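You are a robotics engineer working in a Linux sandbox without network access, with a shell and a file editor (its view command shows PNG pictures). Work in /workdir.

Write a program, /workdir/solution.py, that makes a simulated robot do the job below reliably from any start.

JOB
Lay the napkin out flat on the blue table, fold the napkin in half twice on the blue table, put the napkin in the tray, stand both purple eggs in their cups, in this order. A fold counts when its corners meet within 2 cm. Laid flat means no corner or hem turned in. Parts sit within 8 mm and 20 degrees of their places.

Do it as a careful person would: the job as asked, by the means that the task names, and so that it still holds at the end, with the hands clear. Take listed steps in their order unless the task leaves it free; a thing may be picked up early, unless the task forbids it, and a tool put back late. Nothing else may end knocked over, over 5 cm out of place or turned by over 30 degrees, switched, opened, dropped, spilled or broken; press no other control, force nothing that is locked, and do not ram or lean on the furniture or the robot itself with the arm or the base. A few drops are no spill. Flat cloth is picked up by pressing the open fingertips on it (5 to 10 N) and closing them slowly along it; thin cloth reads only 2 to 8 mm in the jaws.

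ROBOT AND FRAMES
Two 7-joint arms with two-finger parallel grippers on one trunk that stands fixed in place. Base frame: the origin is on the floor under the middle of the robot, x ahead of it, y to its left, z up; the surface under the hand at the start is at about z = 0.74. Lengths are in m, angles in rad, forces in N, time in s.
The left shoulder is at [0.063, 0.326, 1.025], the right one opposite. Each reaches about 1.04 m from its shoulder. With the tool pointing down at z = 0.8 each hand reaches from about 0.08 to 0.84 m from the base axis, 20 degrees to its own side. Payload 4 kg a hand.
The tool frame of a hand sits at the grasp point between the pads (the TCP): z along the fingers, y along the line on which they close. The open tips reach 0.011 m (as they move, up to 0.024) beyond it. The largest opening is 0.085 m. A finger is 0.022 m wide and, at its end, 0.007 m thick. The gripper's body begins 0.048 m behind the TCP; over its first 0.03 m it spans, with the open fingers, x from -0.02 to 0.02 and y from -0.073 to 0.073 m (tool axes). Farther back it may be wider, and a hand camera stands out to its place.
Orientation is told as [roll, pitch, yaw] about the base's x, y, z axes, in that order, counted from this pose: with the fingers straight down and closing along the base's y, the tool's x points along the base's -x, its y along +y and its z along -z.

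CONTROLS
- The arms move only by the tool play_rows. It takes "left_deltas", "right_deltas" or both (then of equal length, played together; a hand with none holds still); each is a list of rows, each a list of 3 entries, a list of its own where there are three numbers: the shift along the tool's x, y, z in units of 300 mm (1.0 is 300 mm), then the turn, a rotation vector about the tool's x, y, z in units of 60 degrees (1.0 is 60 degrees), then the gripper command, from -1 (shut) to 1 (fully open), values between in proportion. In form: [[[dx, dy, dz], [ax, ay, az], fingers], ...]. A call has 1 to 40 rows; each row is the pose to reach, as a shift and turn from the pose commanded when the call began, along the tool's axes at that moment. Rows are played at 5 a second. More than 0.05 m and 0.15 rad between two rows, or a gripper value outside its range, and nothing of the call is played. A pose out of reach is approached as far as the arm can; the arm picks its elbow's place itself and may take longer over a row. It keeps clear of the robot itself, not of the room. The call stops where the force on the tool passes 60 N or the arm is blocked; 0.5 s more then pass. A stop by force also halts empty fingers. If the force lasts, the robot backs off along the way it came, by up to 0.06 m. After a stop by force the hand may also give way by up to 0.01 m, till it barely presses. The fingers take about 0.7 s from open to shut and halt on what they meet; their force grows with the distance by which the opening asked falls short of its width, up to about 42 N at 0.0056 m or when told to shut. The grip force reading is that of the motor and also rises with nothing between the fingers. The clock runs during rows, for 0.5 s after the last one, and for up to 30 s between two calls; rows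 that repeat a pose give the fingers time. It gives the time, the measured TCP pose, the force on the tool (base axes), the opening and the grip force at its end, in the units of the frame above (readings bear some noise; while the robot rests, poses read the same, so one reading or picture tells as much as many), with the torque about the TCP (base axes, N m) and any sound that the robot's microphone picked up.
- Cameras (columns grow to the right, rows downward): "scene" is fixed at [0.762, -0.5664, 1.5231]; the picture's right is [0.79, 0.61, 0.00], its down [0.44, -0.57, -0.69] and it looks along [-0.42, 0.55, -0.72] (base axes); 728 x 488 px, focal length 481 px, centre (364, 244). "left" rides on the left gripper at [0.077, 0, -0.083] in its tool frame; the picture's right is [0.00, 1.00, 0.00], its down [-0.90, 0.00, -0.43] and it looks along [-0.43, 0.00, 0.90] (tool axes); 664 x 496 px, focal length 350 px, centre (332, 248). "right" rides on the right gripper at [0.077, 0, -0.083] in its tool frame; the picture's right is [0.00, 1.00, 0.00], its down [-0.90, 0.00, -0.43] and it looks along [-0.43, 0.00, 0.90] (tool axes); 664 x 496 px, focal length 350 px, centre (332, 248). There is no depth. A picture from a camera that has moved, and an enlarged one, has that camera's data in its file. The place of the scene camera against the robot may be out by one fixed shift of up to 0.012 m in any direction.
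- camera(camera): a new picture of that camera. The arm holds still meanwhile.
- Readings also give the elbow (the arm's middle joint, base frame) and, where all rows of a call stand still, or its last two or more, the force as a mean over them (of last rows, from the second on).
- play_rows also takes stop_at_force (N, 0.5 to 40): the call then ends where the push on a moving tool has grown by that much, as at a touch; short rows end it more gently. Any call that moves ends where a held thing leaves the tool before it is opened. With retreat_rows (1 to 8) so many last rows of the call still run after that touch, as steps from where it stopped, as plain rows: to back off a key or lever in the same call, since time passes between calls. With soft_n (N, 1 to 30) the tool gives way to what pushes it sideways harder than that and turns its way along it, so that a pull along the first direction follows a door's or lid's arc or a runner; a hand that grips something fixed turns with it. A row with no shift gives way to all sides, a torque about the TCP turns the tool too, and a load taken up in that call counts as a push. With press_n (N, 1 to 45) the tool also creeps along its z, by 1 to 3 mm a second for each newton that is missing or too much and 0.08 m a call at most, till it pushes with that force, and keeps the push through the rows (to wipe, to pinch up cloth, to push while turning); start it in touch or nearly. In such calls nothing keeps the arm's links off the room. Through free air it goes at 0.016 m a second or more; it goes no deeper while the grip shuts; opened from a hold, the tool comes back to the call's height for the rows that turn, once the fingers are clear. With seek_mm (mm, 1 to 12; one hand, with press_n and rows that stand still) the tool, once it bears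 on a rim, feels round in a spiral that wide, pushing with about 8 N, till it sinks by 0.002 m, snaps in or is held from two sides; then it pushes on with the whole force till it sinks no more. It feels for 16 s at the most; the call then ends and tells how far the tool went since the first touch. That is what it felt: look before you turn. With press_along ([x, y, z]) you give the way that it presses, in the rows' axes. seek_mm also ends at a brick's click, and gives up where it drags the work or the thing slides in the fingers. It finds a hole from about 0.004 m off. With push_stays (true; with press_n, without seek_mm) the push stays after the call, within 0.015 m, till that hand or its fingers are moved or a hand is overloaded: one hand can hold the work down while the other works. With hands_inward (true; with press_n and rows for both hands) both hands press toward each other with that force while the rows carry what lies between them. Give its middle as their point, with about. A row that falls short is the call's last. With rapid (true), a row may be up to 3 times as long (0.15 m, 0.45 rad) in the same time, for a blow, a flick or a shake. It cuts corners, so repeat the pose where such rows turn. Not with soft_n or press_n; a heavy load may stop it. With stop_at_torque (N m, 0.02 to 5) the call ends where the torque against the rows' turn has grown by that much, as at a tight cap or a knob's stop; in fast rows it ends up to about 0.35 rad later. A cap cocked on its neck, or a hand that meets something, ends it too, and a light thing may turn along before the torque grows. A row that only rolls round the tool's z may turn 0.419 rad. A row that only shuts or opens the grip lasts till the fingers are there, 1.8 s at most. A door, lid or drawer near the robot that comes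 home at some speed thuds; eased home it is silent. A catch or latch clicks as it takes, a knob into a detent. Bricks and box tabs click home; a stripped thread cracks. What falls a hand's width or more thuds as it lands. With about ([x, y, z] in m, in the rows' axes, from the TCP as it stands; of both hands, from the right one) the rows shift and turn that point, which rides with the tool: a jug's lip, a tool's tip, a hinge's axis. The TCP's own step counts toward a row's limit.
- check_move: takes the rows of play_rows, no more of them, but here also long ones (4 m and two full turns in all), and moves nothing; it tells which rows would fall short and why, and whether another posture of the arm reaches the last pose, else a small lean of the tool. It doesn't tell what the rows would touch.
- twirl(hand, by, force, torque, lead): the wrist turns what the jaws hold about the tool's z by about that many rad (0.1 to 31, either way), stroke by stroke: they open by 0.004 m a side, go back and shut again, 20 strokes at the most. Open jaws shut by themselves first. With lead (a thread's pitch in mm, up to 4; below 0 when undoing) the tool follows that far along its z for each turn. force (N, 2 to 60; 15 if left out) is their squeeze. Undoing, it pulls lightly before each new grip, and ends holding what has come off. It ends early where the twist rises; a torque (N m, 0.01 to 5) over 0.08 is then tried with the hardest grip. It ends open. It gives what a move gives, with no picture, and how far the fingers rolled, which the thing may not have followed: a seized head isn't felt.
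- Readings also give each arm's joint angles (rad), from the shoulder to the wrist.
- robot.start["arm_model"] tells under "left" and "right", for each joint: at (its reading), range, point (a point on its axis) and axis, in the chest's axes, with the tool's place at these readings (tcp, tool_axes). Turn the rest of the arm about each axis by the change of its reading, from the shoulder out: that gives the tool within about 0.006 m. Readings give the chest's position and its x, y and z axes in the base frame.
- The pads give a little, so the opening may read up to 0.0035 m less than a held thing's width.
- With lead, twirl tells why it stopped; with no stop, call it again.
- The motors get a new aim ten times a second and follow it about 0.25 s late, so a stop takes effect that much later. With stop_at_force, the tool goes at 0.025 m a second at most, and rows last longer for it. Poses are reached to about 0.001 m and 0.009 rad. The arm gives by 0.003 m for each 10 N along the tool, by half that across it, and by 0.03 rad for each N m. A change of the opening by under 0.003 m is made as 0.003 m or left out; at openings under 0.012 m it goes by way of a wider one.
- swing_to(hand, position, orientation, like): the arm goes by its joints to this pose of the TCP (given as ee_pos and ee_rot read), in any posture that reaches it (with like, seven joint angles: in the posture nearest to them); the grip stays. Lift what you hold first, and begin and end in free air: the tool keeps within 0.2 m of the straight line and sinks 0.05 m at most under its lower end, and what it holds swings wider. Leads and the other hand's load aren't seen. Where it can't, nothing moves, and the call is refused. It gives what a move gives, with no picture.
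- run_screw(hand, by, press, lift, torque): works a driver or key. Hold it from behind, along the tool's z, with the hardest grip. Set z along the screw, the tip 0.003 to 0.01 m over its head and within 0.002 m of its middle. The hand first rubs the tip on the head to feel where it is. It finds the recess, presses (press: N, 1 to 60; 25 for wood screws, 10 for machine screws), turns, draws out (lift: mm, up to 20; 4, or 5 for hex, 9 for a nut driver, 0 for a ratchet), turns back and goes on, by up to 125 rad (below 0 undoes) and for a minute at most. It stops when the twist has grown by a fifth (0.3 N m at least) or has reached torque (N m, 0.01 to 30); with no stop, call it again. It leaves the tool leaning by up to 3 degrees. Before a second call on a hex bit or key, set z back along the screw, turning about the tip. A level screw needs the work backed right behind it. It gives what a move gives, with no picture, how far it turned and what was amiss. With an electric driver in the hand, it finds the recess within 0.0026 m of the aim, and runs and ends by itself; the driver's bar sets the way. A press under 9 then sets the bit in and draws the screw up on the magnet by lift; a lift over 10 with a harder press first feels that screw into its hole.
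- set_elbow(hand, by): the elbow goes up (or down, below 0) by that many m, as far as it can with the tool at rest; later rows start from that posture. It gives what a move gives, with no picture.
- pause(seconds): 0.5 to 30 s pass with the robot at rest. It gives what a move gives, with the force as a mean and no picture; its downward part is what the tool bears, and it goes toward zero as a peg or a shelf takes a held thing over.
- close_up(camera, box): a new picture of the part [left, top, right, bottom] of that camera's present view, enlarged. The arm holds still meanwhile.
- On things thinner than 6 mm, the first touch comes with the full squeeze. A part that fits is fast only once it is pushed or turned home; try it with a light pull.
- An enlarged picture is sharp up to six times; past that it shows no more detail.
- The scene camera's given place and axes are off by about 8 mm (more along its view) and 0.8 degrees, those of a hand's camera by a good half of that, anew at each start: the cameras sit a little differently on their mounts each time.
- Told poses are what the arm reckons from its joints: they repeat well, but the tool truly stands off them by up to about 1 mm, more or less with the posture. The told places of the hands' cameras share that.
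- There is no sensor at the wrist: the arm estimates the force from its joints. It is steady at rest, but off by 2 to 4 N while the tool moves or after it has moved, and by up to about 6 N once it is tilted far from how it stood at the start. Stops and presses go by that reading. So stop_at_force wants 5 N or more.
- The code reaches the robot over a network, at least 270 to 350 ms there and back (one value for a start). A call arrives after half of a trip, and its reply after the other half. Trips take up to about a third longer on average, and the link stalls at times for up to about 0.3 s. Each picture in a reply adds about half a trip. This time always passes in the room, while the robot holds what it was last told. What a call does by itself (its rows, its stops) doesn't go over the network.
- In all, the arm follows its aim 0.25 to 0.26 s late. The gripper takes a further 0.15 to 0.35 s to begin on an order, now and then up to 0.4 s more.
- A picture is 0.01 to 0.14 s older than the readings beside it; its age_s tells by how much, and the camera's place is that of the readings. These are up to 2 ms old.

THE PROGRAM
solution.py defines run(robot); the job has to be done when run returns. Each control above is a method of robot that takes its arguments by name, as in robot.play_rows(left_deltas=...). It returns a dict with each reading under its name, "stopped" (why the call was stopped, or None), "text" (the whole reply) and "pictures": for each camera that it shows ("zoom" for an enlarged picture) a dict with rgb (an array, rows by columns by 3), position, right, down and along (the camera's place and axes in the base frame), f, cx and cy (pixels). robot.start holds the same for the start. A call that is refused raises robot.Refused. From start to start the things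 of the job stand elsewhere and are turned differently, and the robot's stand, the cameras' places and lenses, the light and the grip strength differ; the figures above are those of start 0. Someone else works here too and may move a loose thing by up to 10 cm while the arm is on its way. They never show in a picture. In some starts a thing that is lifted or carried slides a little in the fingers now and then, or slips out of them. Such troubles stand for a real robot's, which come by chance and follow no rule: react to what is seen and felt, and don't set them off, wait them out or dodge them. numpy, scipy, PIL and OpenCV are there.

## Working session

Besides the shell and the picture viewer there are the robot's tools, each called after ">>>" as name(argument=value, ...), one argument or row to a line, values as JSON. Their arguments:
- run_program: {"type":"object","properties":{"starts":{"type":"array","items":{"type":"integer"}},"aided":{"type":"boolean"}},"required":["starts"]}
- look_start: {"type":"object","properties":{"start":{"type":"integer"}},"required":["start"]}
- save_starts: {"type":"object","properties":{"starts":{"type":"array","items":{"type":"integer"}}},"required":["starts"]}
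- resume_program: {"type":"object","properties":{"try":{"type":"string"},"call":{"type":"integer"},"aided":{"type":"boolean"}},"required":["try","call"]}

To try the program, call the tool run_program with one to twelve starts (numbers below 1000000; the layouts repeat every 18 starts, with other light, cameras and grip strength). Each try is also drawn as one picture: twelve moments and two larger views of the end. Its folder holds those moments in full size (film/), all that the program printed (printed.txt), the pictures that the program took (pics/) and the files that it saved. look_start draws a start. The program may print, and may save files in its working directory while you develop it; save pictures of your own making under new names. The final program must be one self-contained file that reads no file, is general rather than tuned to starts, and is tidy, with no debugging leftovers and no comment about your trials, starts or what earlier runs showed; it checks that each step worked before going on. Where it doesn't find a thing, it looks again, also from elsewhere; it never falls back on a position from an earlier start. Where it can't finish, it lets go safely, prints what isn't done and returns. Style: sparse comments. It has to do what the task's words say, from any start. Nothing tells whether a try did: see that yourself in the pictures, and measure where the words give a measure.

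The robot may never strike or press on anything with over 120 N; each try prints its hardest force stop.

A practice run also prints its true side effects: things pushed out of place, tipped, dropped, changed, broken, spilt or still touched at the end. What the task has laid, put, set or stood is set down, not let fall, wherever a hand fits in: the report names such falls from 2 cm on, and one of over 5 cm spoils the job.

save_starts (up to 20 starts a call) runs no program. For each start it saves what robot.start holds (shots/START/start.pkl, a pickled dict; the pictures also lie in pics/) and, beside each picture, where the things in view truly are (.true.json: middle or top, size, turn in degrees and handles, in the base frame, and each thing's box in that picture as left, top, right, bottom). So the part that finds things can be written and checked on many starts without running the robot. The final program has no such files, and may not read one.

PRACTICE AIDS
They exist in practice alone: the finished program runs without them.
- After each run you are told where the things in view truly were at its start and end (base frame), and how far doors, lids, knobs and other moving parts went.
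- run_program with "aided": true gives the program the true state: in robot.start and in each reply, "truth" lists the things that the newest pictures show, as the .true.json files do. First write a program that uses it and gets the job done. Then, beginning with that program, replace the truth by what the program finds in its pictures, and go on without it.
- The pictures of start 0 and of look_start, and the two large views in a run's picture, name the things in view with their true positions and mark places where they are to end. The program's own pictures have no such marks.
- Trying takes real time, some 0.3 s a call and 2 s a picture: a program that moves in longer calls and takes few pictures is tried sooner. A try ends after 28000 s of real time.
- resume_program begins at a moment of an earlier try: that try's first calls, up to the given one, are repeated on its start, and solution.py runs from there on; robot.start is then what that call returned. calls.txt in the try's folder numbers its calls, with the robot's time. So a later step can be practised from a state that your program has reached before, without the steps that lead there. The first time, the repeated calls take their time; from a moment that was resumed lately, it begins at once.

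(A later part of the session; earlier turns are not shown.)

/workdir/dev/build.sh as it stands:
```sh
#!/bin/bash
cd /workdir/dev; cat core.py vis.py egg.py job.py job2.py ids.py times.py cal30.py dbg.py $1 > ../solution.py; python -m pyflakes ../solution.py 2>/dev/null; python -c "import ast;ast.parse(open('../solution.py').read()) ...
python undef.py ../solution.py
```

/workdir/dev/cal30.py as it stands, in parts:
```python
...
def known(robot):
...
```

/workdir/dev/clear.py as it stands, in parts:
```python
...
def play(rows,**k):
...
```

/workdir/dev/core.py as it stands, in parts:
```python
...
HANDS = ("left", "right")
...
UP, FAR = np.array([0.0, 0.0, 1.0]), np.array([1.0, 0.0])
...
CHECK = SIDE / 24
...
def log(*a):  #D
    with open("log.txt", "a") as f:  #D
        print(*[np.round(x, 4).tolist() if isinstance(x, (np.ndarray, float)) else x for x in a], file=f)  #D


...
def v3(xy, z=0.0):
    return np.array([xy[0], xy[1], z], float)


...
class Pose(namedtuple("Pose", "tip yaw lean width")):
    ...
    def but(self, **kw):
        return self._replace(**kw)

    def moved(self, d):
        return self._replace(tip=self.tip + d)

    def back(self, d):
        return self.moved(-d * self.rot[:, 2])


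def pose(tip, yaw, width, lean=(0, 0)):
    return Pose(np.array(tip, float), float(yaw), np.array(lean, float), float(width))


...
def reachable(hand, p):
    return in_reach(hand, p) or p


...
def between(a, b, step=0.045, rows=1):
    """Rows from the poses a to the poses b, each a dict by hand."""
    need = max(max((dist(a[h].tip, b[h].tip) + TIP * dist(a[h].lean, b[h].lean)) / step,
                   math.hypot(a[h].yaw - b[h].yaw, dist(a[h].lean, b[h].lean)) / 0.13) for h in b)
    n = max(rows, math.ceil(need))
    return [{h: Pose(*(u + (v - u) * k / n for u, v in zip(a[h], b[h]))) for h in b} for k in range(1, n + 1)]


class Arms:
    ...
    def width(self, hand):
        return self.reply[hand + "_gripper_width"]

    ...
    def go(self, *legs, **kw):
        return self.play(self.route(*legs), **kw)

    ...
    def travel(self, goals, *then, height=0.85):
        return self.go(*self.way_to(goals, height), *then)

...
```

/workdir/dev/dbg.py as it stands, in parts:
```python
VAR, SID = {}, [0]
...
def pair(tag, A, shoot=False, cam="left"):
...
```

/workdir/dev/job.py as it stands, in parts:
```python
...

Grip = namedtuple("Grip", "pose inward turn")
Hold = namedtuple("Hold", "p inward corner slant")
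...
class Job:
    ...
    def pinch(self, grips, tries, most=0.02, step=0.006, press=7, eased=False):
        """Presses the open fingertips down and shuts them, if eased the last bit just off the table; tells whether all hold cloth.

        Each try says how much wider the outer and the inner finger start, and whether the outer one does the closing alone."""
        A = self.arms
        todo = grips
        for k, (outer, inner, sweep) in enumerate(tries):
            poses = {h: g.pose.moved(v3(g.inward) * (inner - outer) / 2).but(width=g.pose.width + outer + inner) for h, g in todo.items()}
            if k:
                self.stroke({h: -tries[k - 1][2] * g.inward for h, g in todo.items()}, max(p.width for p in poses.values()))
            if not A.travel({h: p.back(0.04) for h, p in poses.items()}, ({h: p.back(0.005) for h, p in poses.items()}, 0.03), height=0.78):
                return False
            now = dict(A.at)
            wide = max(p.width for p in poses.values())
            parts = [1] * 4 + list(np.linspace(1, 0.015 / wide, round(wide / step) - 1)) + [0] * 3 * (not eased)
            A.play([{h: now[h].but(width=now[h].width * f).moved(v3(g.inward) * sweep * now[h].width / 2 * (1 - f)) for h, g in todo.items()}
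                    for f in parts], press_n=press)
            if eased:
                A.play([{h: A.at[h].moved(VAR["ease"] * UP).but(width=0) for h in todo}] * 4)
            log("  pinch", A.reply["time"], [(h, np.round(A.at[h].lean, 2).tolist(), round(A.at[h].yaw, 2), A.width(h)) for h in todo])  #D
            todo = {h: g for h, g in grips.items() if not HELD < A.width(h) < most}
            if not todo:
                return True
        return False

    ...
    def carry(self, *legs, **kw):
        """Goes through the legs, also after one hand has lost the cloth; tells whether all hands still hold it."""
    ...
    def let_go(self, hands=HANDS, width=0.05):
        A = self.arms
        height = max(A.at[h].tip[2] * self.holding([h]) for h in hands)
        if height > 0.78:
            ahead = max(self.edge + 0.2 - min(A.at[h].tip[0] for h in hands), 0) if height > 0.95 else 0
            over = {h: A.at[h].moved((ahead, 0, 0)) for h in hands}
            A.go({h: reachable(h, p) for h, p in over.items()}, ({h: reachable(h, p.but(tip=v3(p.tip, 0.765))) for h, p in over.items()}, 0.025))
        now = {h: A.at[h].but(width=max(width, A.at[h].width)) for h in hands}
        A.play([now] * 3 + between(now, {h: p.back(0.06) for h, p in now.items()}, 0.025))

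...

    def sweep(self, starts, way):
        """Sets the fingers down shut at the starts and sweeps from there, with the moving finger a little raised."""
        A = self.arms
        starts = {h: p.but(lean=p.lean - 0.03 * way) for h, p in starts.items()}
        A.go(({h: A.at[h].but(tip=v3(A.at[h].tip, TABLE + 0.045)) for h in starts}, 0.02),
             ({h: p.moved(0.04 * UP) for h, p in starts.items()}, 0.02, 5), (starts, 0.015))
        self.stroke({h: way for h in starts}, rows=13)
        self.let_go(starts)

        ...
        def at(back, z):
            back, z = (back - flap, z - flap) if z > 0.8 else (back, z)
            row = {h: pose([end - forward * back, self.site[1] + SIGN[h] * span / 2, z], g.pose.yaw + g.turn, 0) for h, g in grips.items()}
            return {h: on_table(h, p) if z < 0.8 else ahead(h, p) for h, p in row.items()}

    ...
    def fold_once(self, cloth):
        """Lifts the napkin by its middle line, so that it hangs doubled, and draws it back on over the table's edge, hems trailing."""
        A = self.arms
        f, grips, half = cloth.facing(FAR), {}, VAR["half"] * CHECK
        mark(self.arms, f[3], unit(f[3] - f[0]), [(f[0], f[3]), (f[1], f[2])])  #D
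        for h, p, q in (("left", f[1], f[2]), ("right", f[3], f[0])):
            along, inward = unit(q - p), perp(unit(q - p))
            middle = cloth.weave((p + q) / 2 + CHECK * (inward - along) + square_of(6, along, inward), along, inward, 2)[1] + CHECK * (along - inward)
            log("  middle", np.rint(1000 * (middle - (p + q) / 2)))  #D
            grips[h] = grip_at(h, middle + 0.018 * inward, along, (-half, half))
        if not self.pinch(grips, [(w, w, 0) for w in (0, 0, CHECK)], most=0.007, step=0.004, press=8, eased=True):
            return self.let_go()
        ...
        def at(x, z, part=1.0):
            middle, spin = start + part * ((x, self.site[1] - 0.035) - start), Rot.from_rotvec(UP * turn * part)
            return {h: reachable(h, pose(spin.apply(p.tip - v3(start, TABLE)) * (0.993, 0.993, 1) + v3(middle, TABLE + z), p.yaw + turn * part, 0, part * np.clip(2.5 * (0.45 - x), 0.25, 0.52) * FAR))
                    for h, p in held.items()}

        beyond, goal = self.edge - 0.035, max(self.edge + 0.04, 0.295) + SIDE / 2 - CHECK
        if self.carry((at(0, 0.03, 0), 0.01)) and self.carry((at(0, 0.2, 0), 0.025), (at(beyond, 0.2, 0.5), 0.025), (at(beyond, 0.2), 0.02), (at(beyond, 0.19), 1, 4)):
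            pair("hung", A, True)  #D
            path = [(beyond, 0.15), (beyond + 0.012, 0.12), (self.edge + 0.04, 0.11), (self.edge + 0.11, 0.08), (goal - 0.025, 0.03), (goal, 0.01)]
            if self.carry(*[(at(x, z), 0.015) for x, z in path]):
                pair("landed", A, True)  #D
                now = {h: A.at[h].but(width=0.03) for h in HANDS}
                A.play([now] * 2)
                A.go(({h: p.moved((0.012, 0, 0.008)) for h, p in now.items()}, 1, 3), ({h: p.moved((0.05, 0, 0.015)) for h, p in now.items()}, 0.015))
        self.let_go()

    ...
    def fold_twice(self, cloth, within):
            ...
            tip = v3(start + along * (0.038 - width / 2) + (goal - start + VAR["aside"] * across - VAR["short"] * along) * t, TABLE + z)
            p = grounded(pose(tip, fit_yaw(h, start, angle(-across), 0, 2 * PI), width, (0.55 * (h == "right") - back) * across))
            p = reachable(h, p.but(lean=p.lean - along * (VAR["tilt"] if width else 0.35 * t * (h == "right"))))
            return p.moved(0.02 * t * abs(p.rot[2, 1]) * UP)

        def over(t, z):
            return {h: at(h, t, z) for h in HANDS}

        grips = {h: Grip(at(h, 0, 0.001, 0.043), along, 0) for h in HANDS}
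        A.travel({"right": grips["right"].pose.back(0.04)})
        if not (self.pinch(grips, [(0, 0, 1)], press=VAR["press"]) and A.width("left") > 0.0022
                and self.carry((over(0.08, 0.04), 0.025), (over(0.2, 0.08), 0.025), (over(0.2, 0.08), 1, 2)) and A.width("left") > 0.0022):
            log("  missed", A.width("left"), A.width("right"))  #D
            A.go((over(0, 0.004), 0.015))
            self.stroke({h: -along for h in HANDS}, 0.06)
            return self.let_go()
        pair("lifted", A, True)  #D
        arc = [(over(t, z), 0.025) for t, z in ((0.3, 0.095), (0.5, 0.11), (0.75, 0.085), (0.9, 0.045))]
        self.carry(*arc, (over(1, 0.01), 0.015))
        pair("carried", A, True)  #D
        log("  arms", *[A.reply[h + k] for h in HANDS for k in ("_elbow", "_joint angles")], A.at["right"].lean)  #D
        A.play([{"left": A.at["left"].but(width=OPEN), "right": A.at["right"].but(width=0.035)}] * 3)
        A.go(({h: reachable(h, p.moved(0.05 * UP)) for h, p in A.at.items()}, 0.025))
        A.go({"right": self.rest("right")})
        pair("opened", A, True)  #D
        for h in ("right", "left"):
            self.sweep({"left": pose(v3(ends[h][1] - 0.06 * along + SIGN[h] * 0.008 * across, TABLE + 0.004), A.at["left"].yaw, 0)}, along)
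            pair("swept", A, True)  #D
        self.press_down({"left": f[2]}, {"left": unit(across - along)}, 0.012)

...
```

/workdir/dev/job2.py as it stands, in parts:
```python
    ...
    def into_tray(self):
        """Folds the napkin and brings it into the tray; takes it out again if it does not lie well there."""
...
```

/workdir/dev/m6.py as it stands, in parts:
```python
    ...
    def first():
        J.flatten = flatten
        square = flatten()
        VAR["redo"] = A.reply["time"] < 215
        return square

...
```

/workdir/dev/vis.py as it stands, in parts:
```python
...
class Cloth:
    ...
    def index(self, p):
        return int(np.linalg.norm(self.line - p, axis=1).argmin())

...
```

View /workdir/w/m.png

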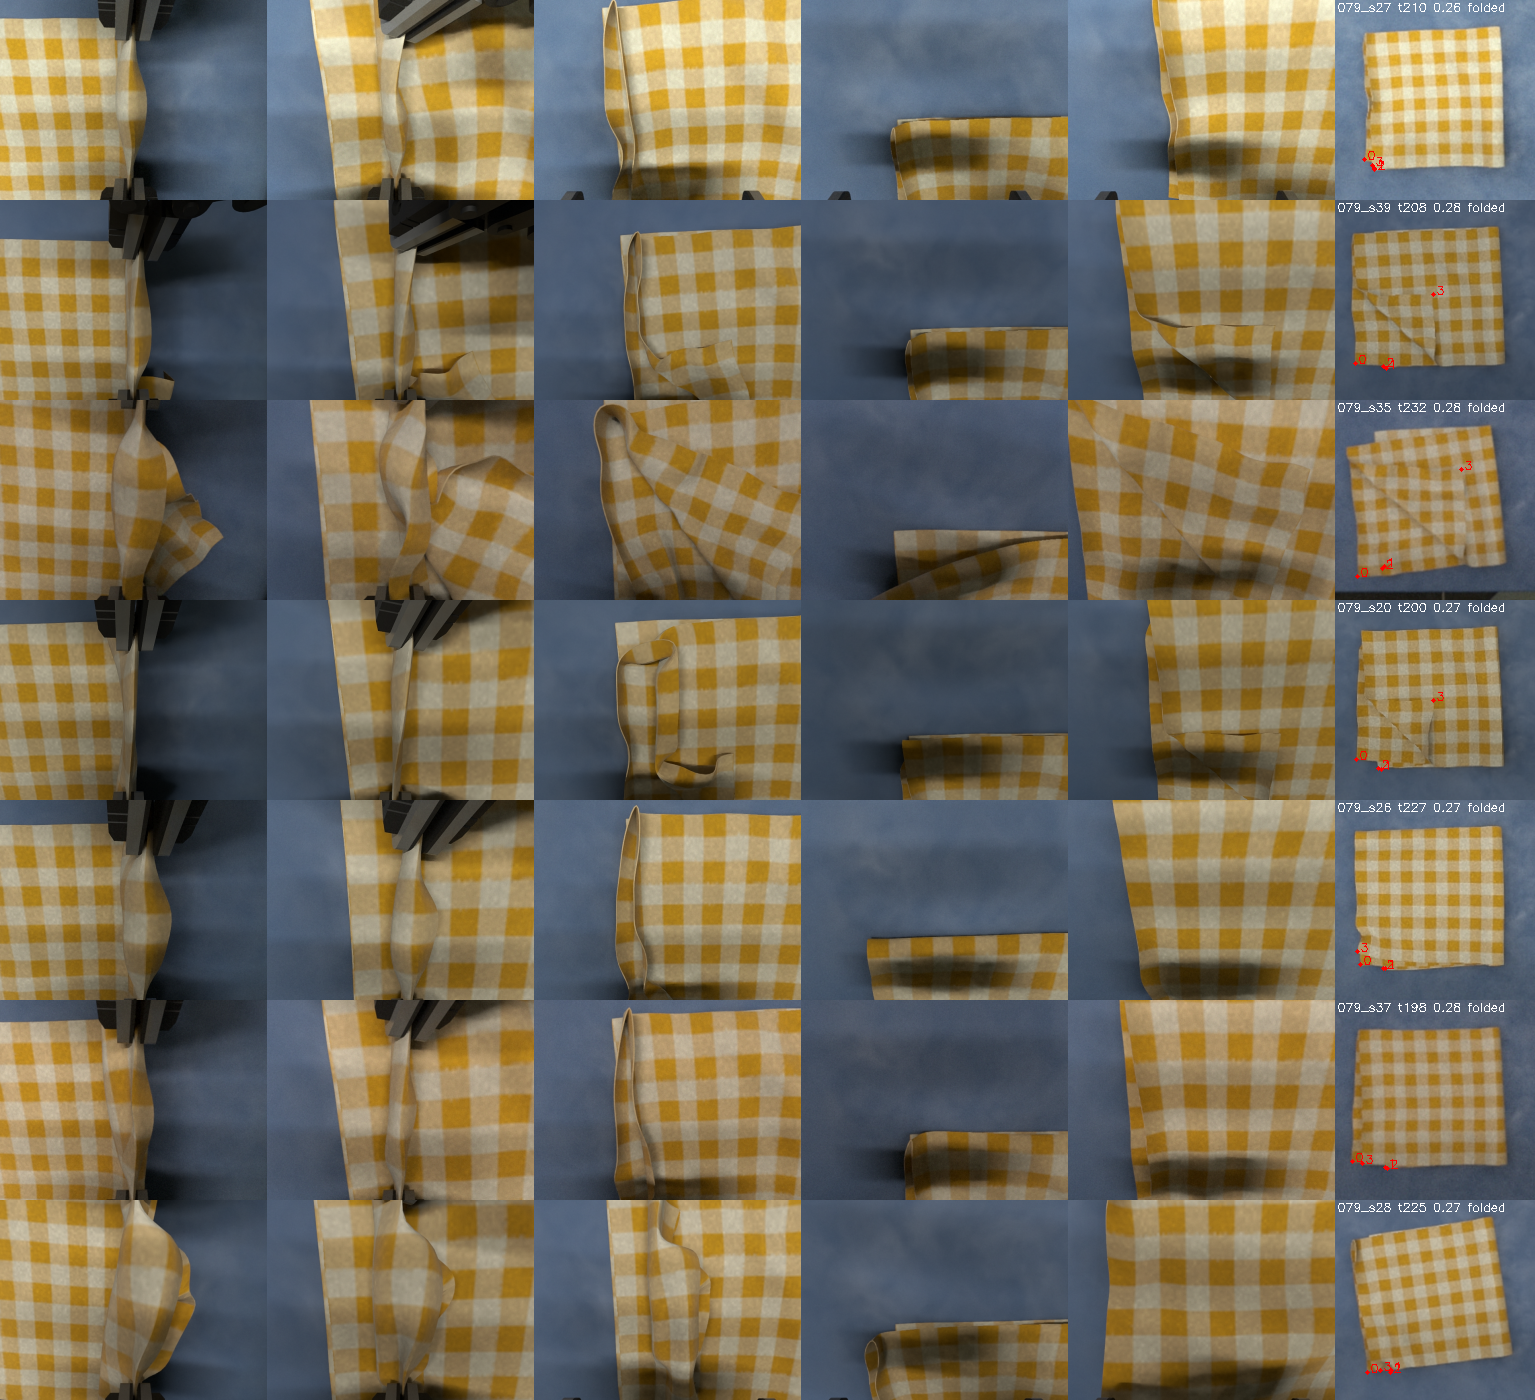

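```bash
cd /workdir/dev && cp job.py job_v79.py && python - <<'E'
s=open('job.py').read()
s=s.replace('Grip = namedtuple("Grip", "pose inward turn")','Grip = namedtuple("Grip", "pose inward turn slide", defaults=(0, 0))')
old=s[s.index('            now = dict(A.at)\n            wide = max('):s.index('            if eased:')]
s=s.replace(old,'''            now = {h: A.at[h].moved(v3(g.inward) * g.slide) for h, g in todo.items()}
            wide = max(p.width for p in poses.values())
            parts = list(np.linspace(1, 0.015 / wide, round(wide / step) - 1)) + [0] * 3 * (not eased)
            A.play([{h: A.at[h] for h in todo}] * 3 + between(A.at, now, 0.003)
                   + [{h: now[h].but(width=now[h].width * f).moved(v3(g.inward) * sweep * now[h].width / 2 * (1 - f)) for h, g in todo.items()}
                      for f in parts], press_n=press)
''')
s=s.replace('A.at[h].moved(VAR["ease"] * UP)','A.at[h].moved(0.0015 * UP)').replace('VAR["half"] * CHECK','1.35 * CHECK')
s=s.replace('''    def sweep(self, starts, way):''','''    def sweep(self, starts, way, raised=0.03):''').replace("p.but(lean=p.lean - 0.03 * way) for h, p in starts","p.but(lean=p.lean - raised * way) for h, p in starts")
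old=s[s.index('        grips = {h: Grip(at(h, 0, 0.001, 0.043), along, 0) for h in HANDS}'):s.index('            log("  missed"')]
s=s.replace(old,'''        # The left hand first slides the top layer back a little, so that its outer finger meets the bottom layer first.
        grips = {"left": Grip(at("left", 0, 0.001, 0.041 + VAR["slide"]).moved(v3(-0.002 * along)), along, 0, VAR["slide"]),
                 "right": Grip(at("right", 0, 0.001, 0.043), along)}
        A.travel({"right": grips["right"].pose.back(0.04)})
        if not (self.pinch(grips, [(0, 0, 1)], press=VAR["press"]) and A.width("left") > 0.0022
                and self.carry((over(0.03, 0.025), 0.008), (over(0.03, 0.025), 1, 2)) and A.width("left") > 0.0022):
''')
s=s.replace('''        pair("lifted", A, True)  #D
        arc =''','''        self.carry((over(0.08, 0.04), 0.025), (over(0.2, 0.08), 0.025))
        pair("lifted", A, True)  #D
        arc =''')
s=s.replace("A.at[\"left\"].yaw, 0)}, along)\n            pair","A.at[\"left\"].yaw, 0)}, along, VAR[\"raised\"])\n            pair")
s=s.replace('''                now = {h: A.at[h].but(width=0.03) for h in HANDS}
                A.play([now] * 2)
                A.go(({h: p.moved((0.012, 0, 0.008)) for h, p in now.items()}, 1, 3), ({h: p.moved((0.05, 0, 0.015)) for h, p in now.items()}, 0.015))
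''','''                now = {h: A.at[h].but(width=0.03) for h in HANDS}
                A.play([now] * 2)
                A.go(*[({h: reachable(h, p.moved((x, 0, z))) for h, p in now.items()}, 0.015, 3) for x, z in ((0.012, 0.008), (0.045, 0.015))])
''')
s=s.replace("between(now, {h: p.back(0.06) for h, p in now.items()}, 0.025))","between(now, {h: reachable(h, p.back(0.06)) for h, p in now.items()}, 0.025))")
open('job.py','w').write(s)
E
cat > m10.py <<'E'


def main(robot):
    J, A, sid = known(robot)
    VAR.update(limit=230, accept=1, edge=1, short=0.078, aside=-0.004, press=9, tilt=0.03, raised=0.09, slide=(0.006, 0.01)[sid % 2])
    J.shake_out = J.open_up = lambda *cloth: 1 / 0
    try:
        J.into_tray()
    except ZeroDivisionError:
        pass
E
./build.sh m10.py; sed -i 's/^VAR.update.*/VAR.update(short=0.072, aside=0.003, press=8, tilt=0.04, raised=0.09, slide=0.01)/' clear.py; python clear.py 15; grep -E "^(CYCLE|overview|  square|  laid|  pinch|   !)" ../runs/079_start23/log.txt | cut -c1-170
```

```text
undefined: {}
15 ['RES[0.552-0.08][(180,3,367,701),(180,3,348,706),(187,0,344,705),(192,0,334,703),(205,0,293,705),(235,5,294,702),(235,5,296,704)][-0.03,-0.71]'] 
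overview 21.6 0.32 top 0.8 [171, 86, 125, 269] z [1, 26, 1, 1] area 0.325  c3k1:0.92(0,0) c2k0:0.90(-2,0)
CYCLE w1 0.271 [0.5306, 0.454] C [0.6841, 0.2925] D
  pinch 33.3 [('left', [-0.0, 0.03], 3.26, 0.0021), ('right', [-0.36, -0.45], 3.98, 0.0016)]
  laid 53.9 1 0.271 True False
overview 60.8 0.94 top 0.755 [323, 350, 343, 351] z [1, 1, 1, 1] area 0.963  c1k1:0.95(-1,1) c0k2:0.95(-2,-2) c3k2:0.92(15,1) c2k1:0.72(-1,5)
  square 0.9631 0.3386 [0, 4, 1, 1] 0.0032
overview 86.3 0.95 top 0.755 [323, 352, 351, 353] z [1, 1, 1, 1] area 0.962 CUT c1k1:0.96(-1,0) c3k2:0.93(14,-1) c2k0:0.86(-1,1)
overview 88.3 0.95 top 0.755 [323, 352, 351, 353] z [1, 1, 1, 1] area 0.964 CUT c1k1:0.96(0,1) c3k2:0.92(14,0) c2k0:0.88(0,2)
  square 0.9637 0.3356 [0, 3, 3, 4] 0.0045
overview 112.7 0.94 top 0.755 [326, 340, 351, 353] z [2, 1, 1, 1] area 0.932 CUT c1k1:0.97(-1,1) c3k2:0.90(14,0) c2k0:0.83(-1,2)
overview 115.5 0.94 top 0.755 [326, 340, 351, 353] z [2, 1, 1, 1] area 0.931 CUT c1k1:0.95(-2,1) c3k2:0.91(13,1) c2k0:0.85(-2,2)
CYCLE w1 0.289 [0.6929, 0.3297] C [0.7005, 0.0353] C
  pinch 127.2 [('left', [0.03, -0.0], 1.52, 0.0068), ('right', [0.04, -0.16], 4.76, 0.0088)]
  laid 144.4 1 0.289 True False
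overview 150.8 0.91 top 0.755 [304, 355, 338, 340] z [1, 1, 1, 3] area 0.937  c3k1:0.97(23,-14) c1k1:0.97(-1,1) c0k2:0.94(-2,-1) c2k1:0.93(2,4)
  square 0.9375 0.3234 [1, 2, 2, 1] 0.0043
overview 176.6 0.93 top 0.755 [307, 354, 346, 341] z [1, 1, 1, 2] area 0.950  c3k1:0.96(23,-16) c1k1:0.96(-1,0) c0k2:0.94(-2,-1) c2k1:0.75(-2,6)
  square 0.9501 0.3222 [1, 1, 1, 2] 0.0021
CYCLE w-1 0.289 [0.3025, 0.3582] C [0.3255, 0.0636] C
  pinch 187.6 [('left', [-0.04, -0.0], 1.62, 0.0021), ('right', [-0.04, -0.01], 4.82, 0.0021)]
  laid 204.6 -1 0.289 True False
overview 210.7 0.98 top 0.755 [332, 349, 342, 343] z [3, 2, 1, 3] area 0.988  c2k0:0.83(-2,2) c3k2:0.80(-1,-15) c1k0:0.70(-2,5) c0k2:0.35(-3,-5)
  square 0.9877 0.346 [8, 5, 9, 4] 0.0141
  square 0.9877 0.346 [8, 5, 9, 4] 0.0141
overview 235.8 0.99 top 0.751 [348, 356, 352, 345] z [1, 2, 2, 1] area 1.007  c1k1:0.95(-2,2) c0k2:0.89(-2,-1) c2k0:0.85(0,2) c3k2:0.62(-4,-13)
  square 1.0067 0.3514 [1, 1, 11, 1] 0.0078
overview 260.8 0.98 top 0.747 [346, 356, 353, 343] z [1, 2, 2, 1] area 1.008  c1k1:0.96(-1,2) c0k2:0.93(-2,-2) c2k0:0.89(-2,2)
  square 1.0081 0.3521 [1, 1, 16, 0] 0.0111
CYCLE w-1 0.271 [0.3401, 0.3683] C [0.3781, 0.039] S
  pinch 272.2 [('left', [-0.04, -0.01], 1.66, 0.0021), ('right', [0.0, -0.04], 3.19, 0.0021)]
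  laid 289.1 -1 0.271 True False
overview 295.3 0.91 top 0.758 [318, 323, 341, 344] z [4, 2, 1, 1] area 0.927  c2k0:0.90(-1,1) c0k1:0.64(-6,-1) c1k0:0.64(-3,5)
  square 0.9272 0.3305 [6, 6, 7, 0] 0.0104
overview 321.3 0.98 top 0.753 [316, 350, 351, 345] z [4, 1, 2, 1] area 0.993  c1k1:0.95(-2,1) c2k0:0.90(-1,2) c0k1:0.58(-5,-1)
  square 0.9934 0.3477 [2, 16, 3, 3] 0.0124
overview 346.0 0.97 top 0.755 [303, 352, 352, 342] z [1, 1, 1, 3] area 0.952 CUT c1k1:0.95(-2,2) c3k1:0.92(20,-20)
overview 348.9 0.97 top 0.755 [303, 352, 352, 342] z [1, 1, 1, 3] area 0.951 CUT c3k1:0.94(19,-19) c1k1:0.91(-2,3) c2k0:0.89(-2,2)
```

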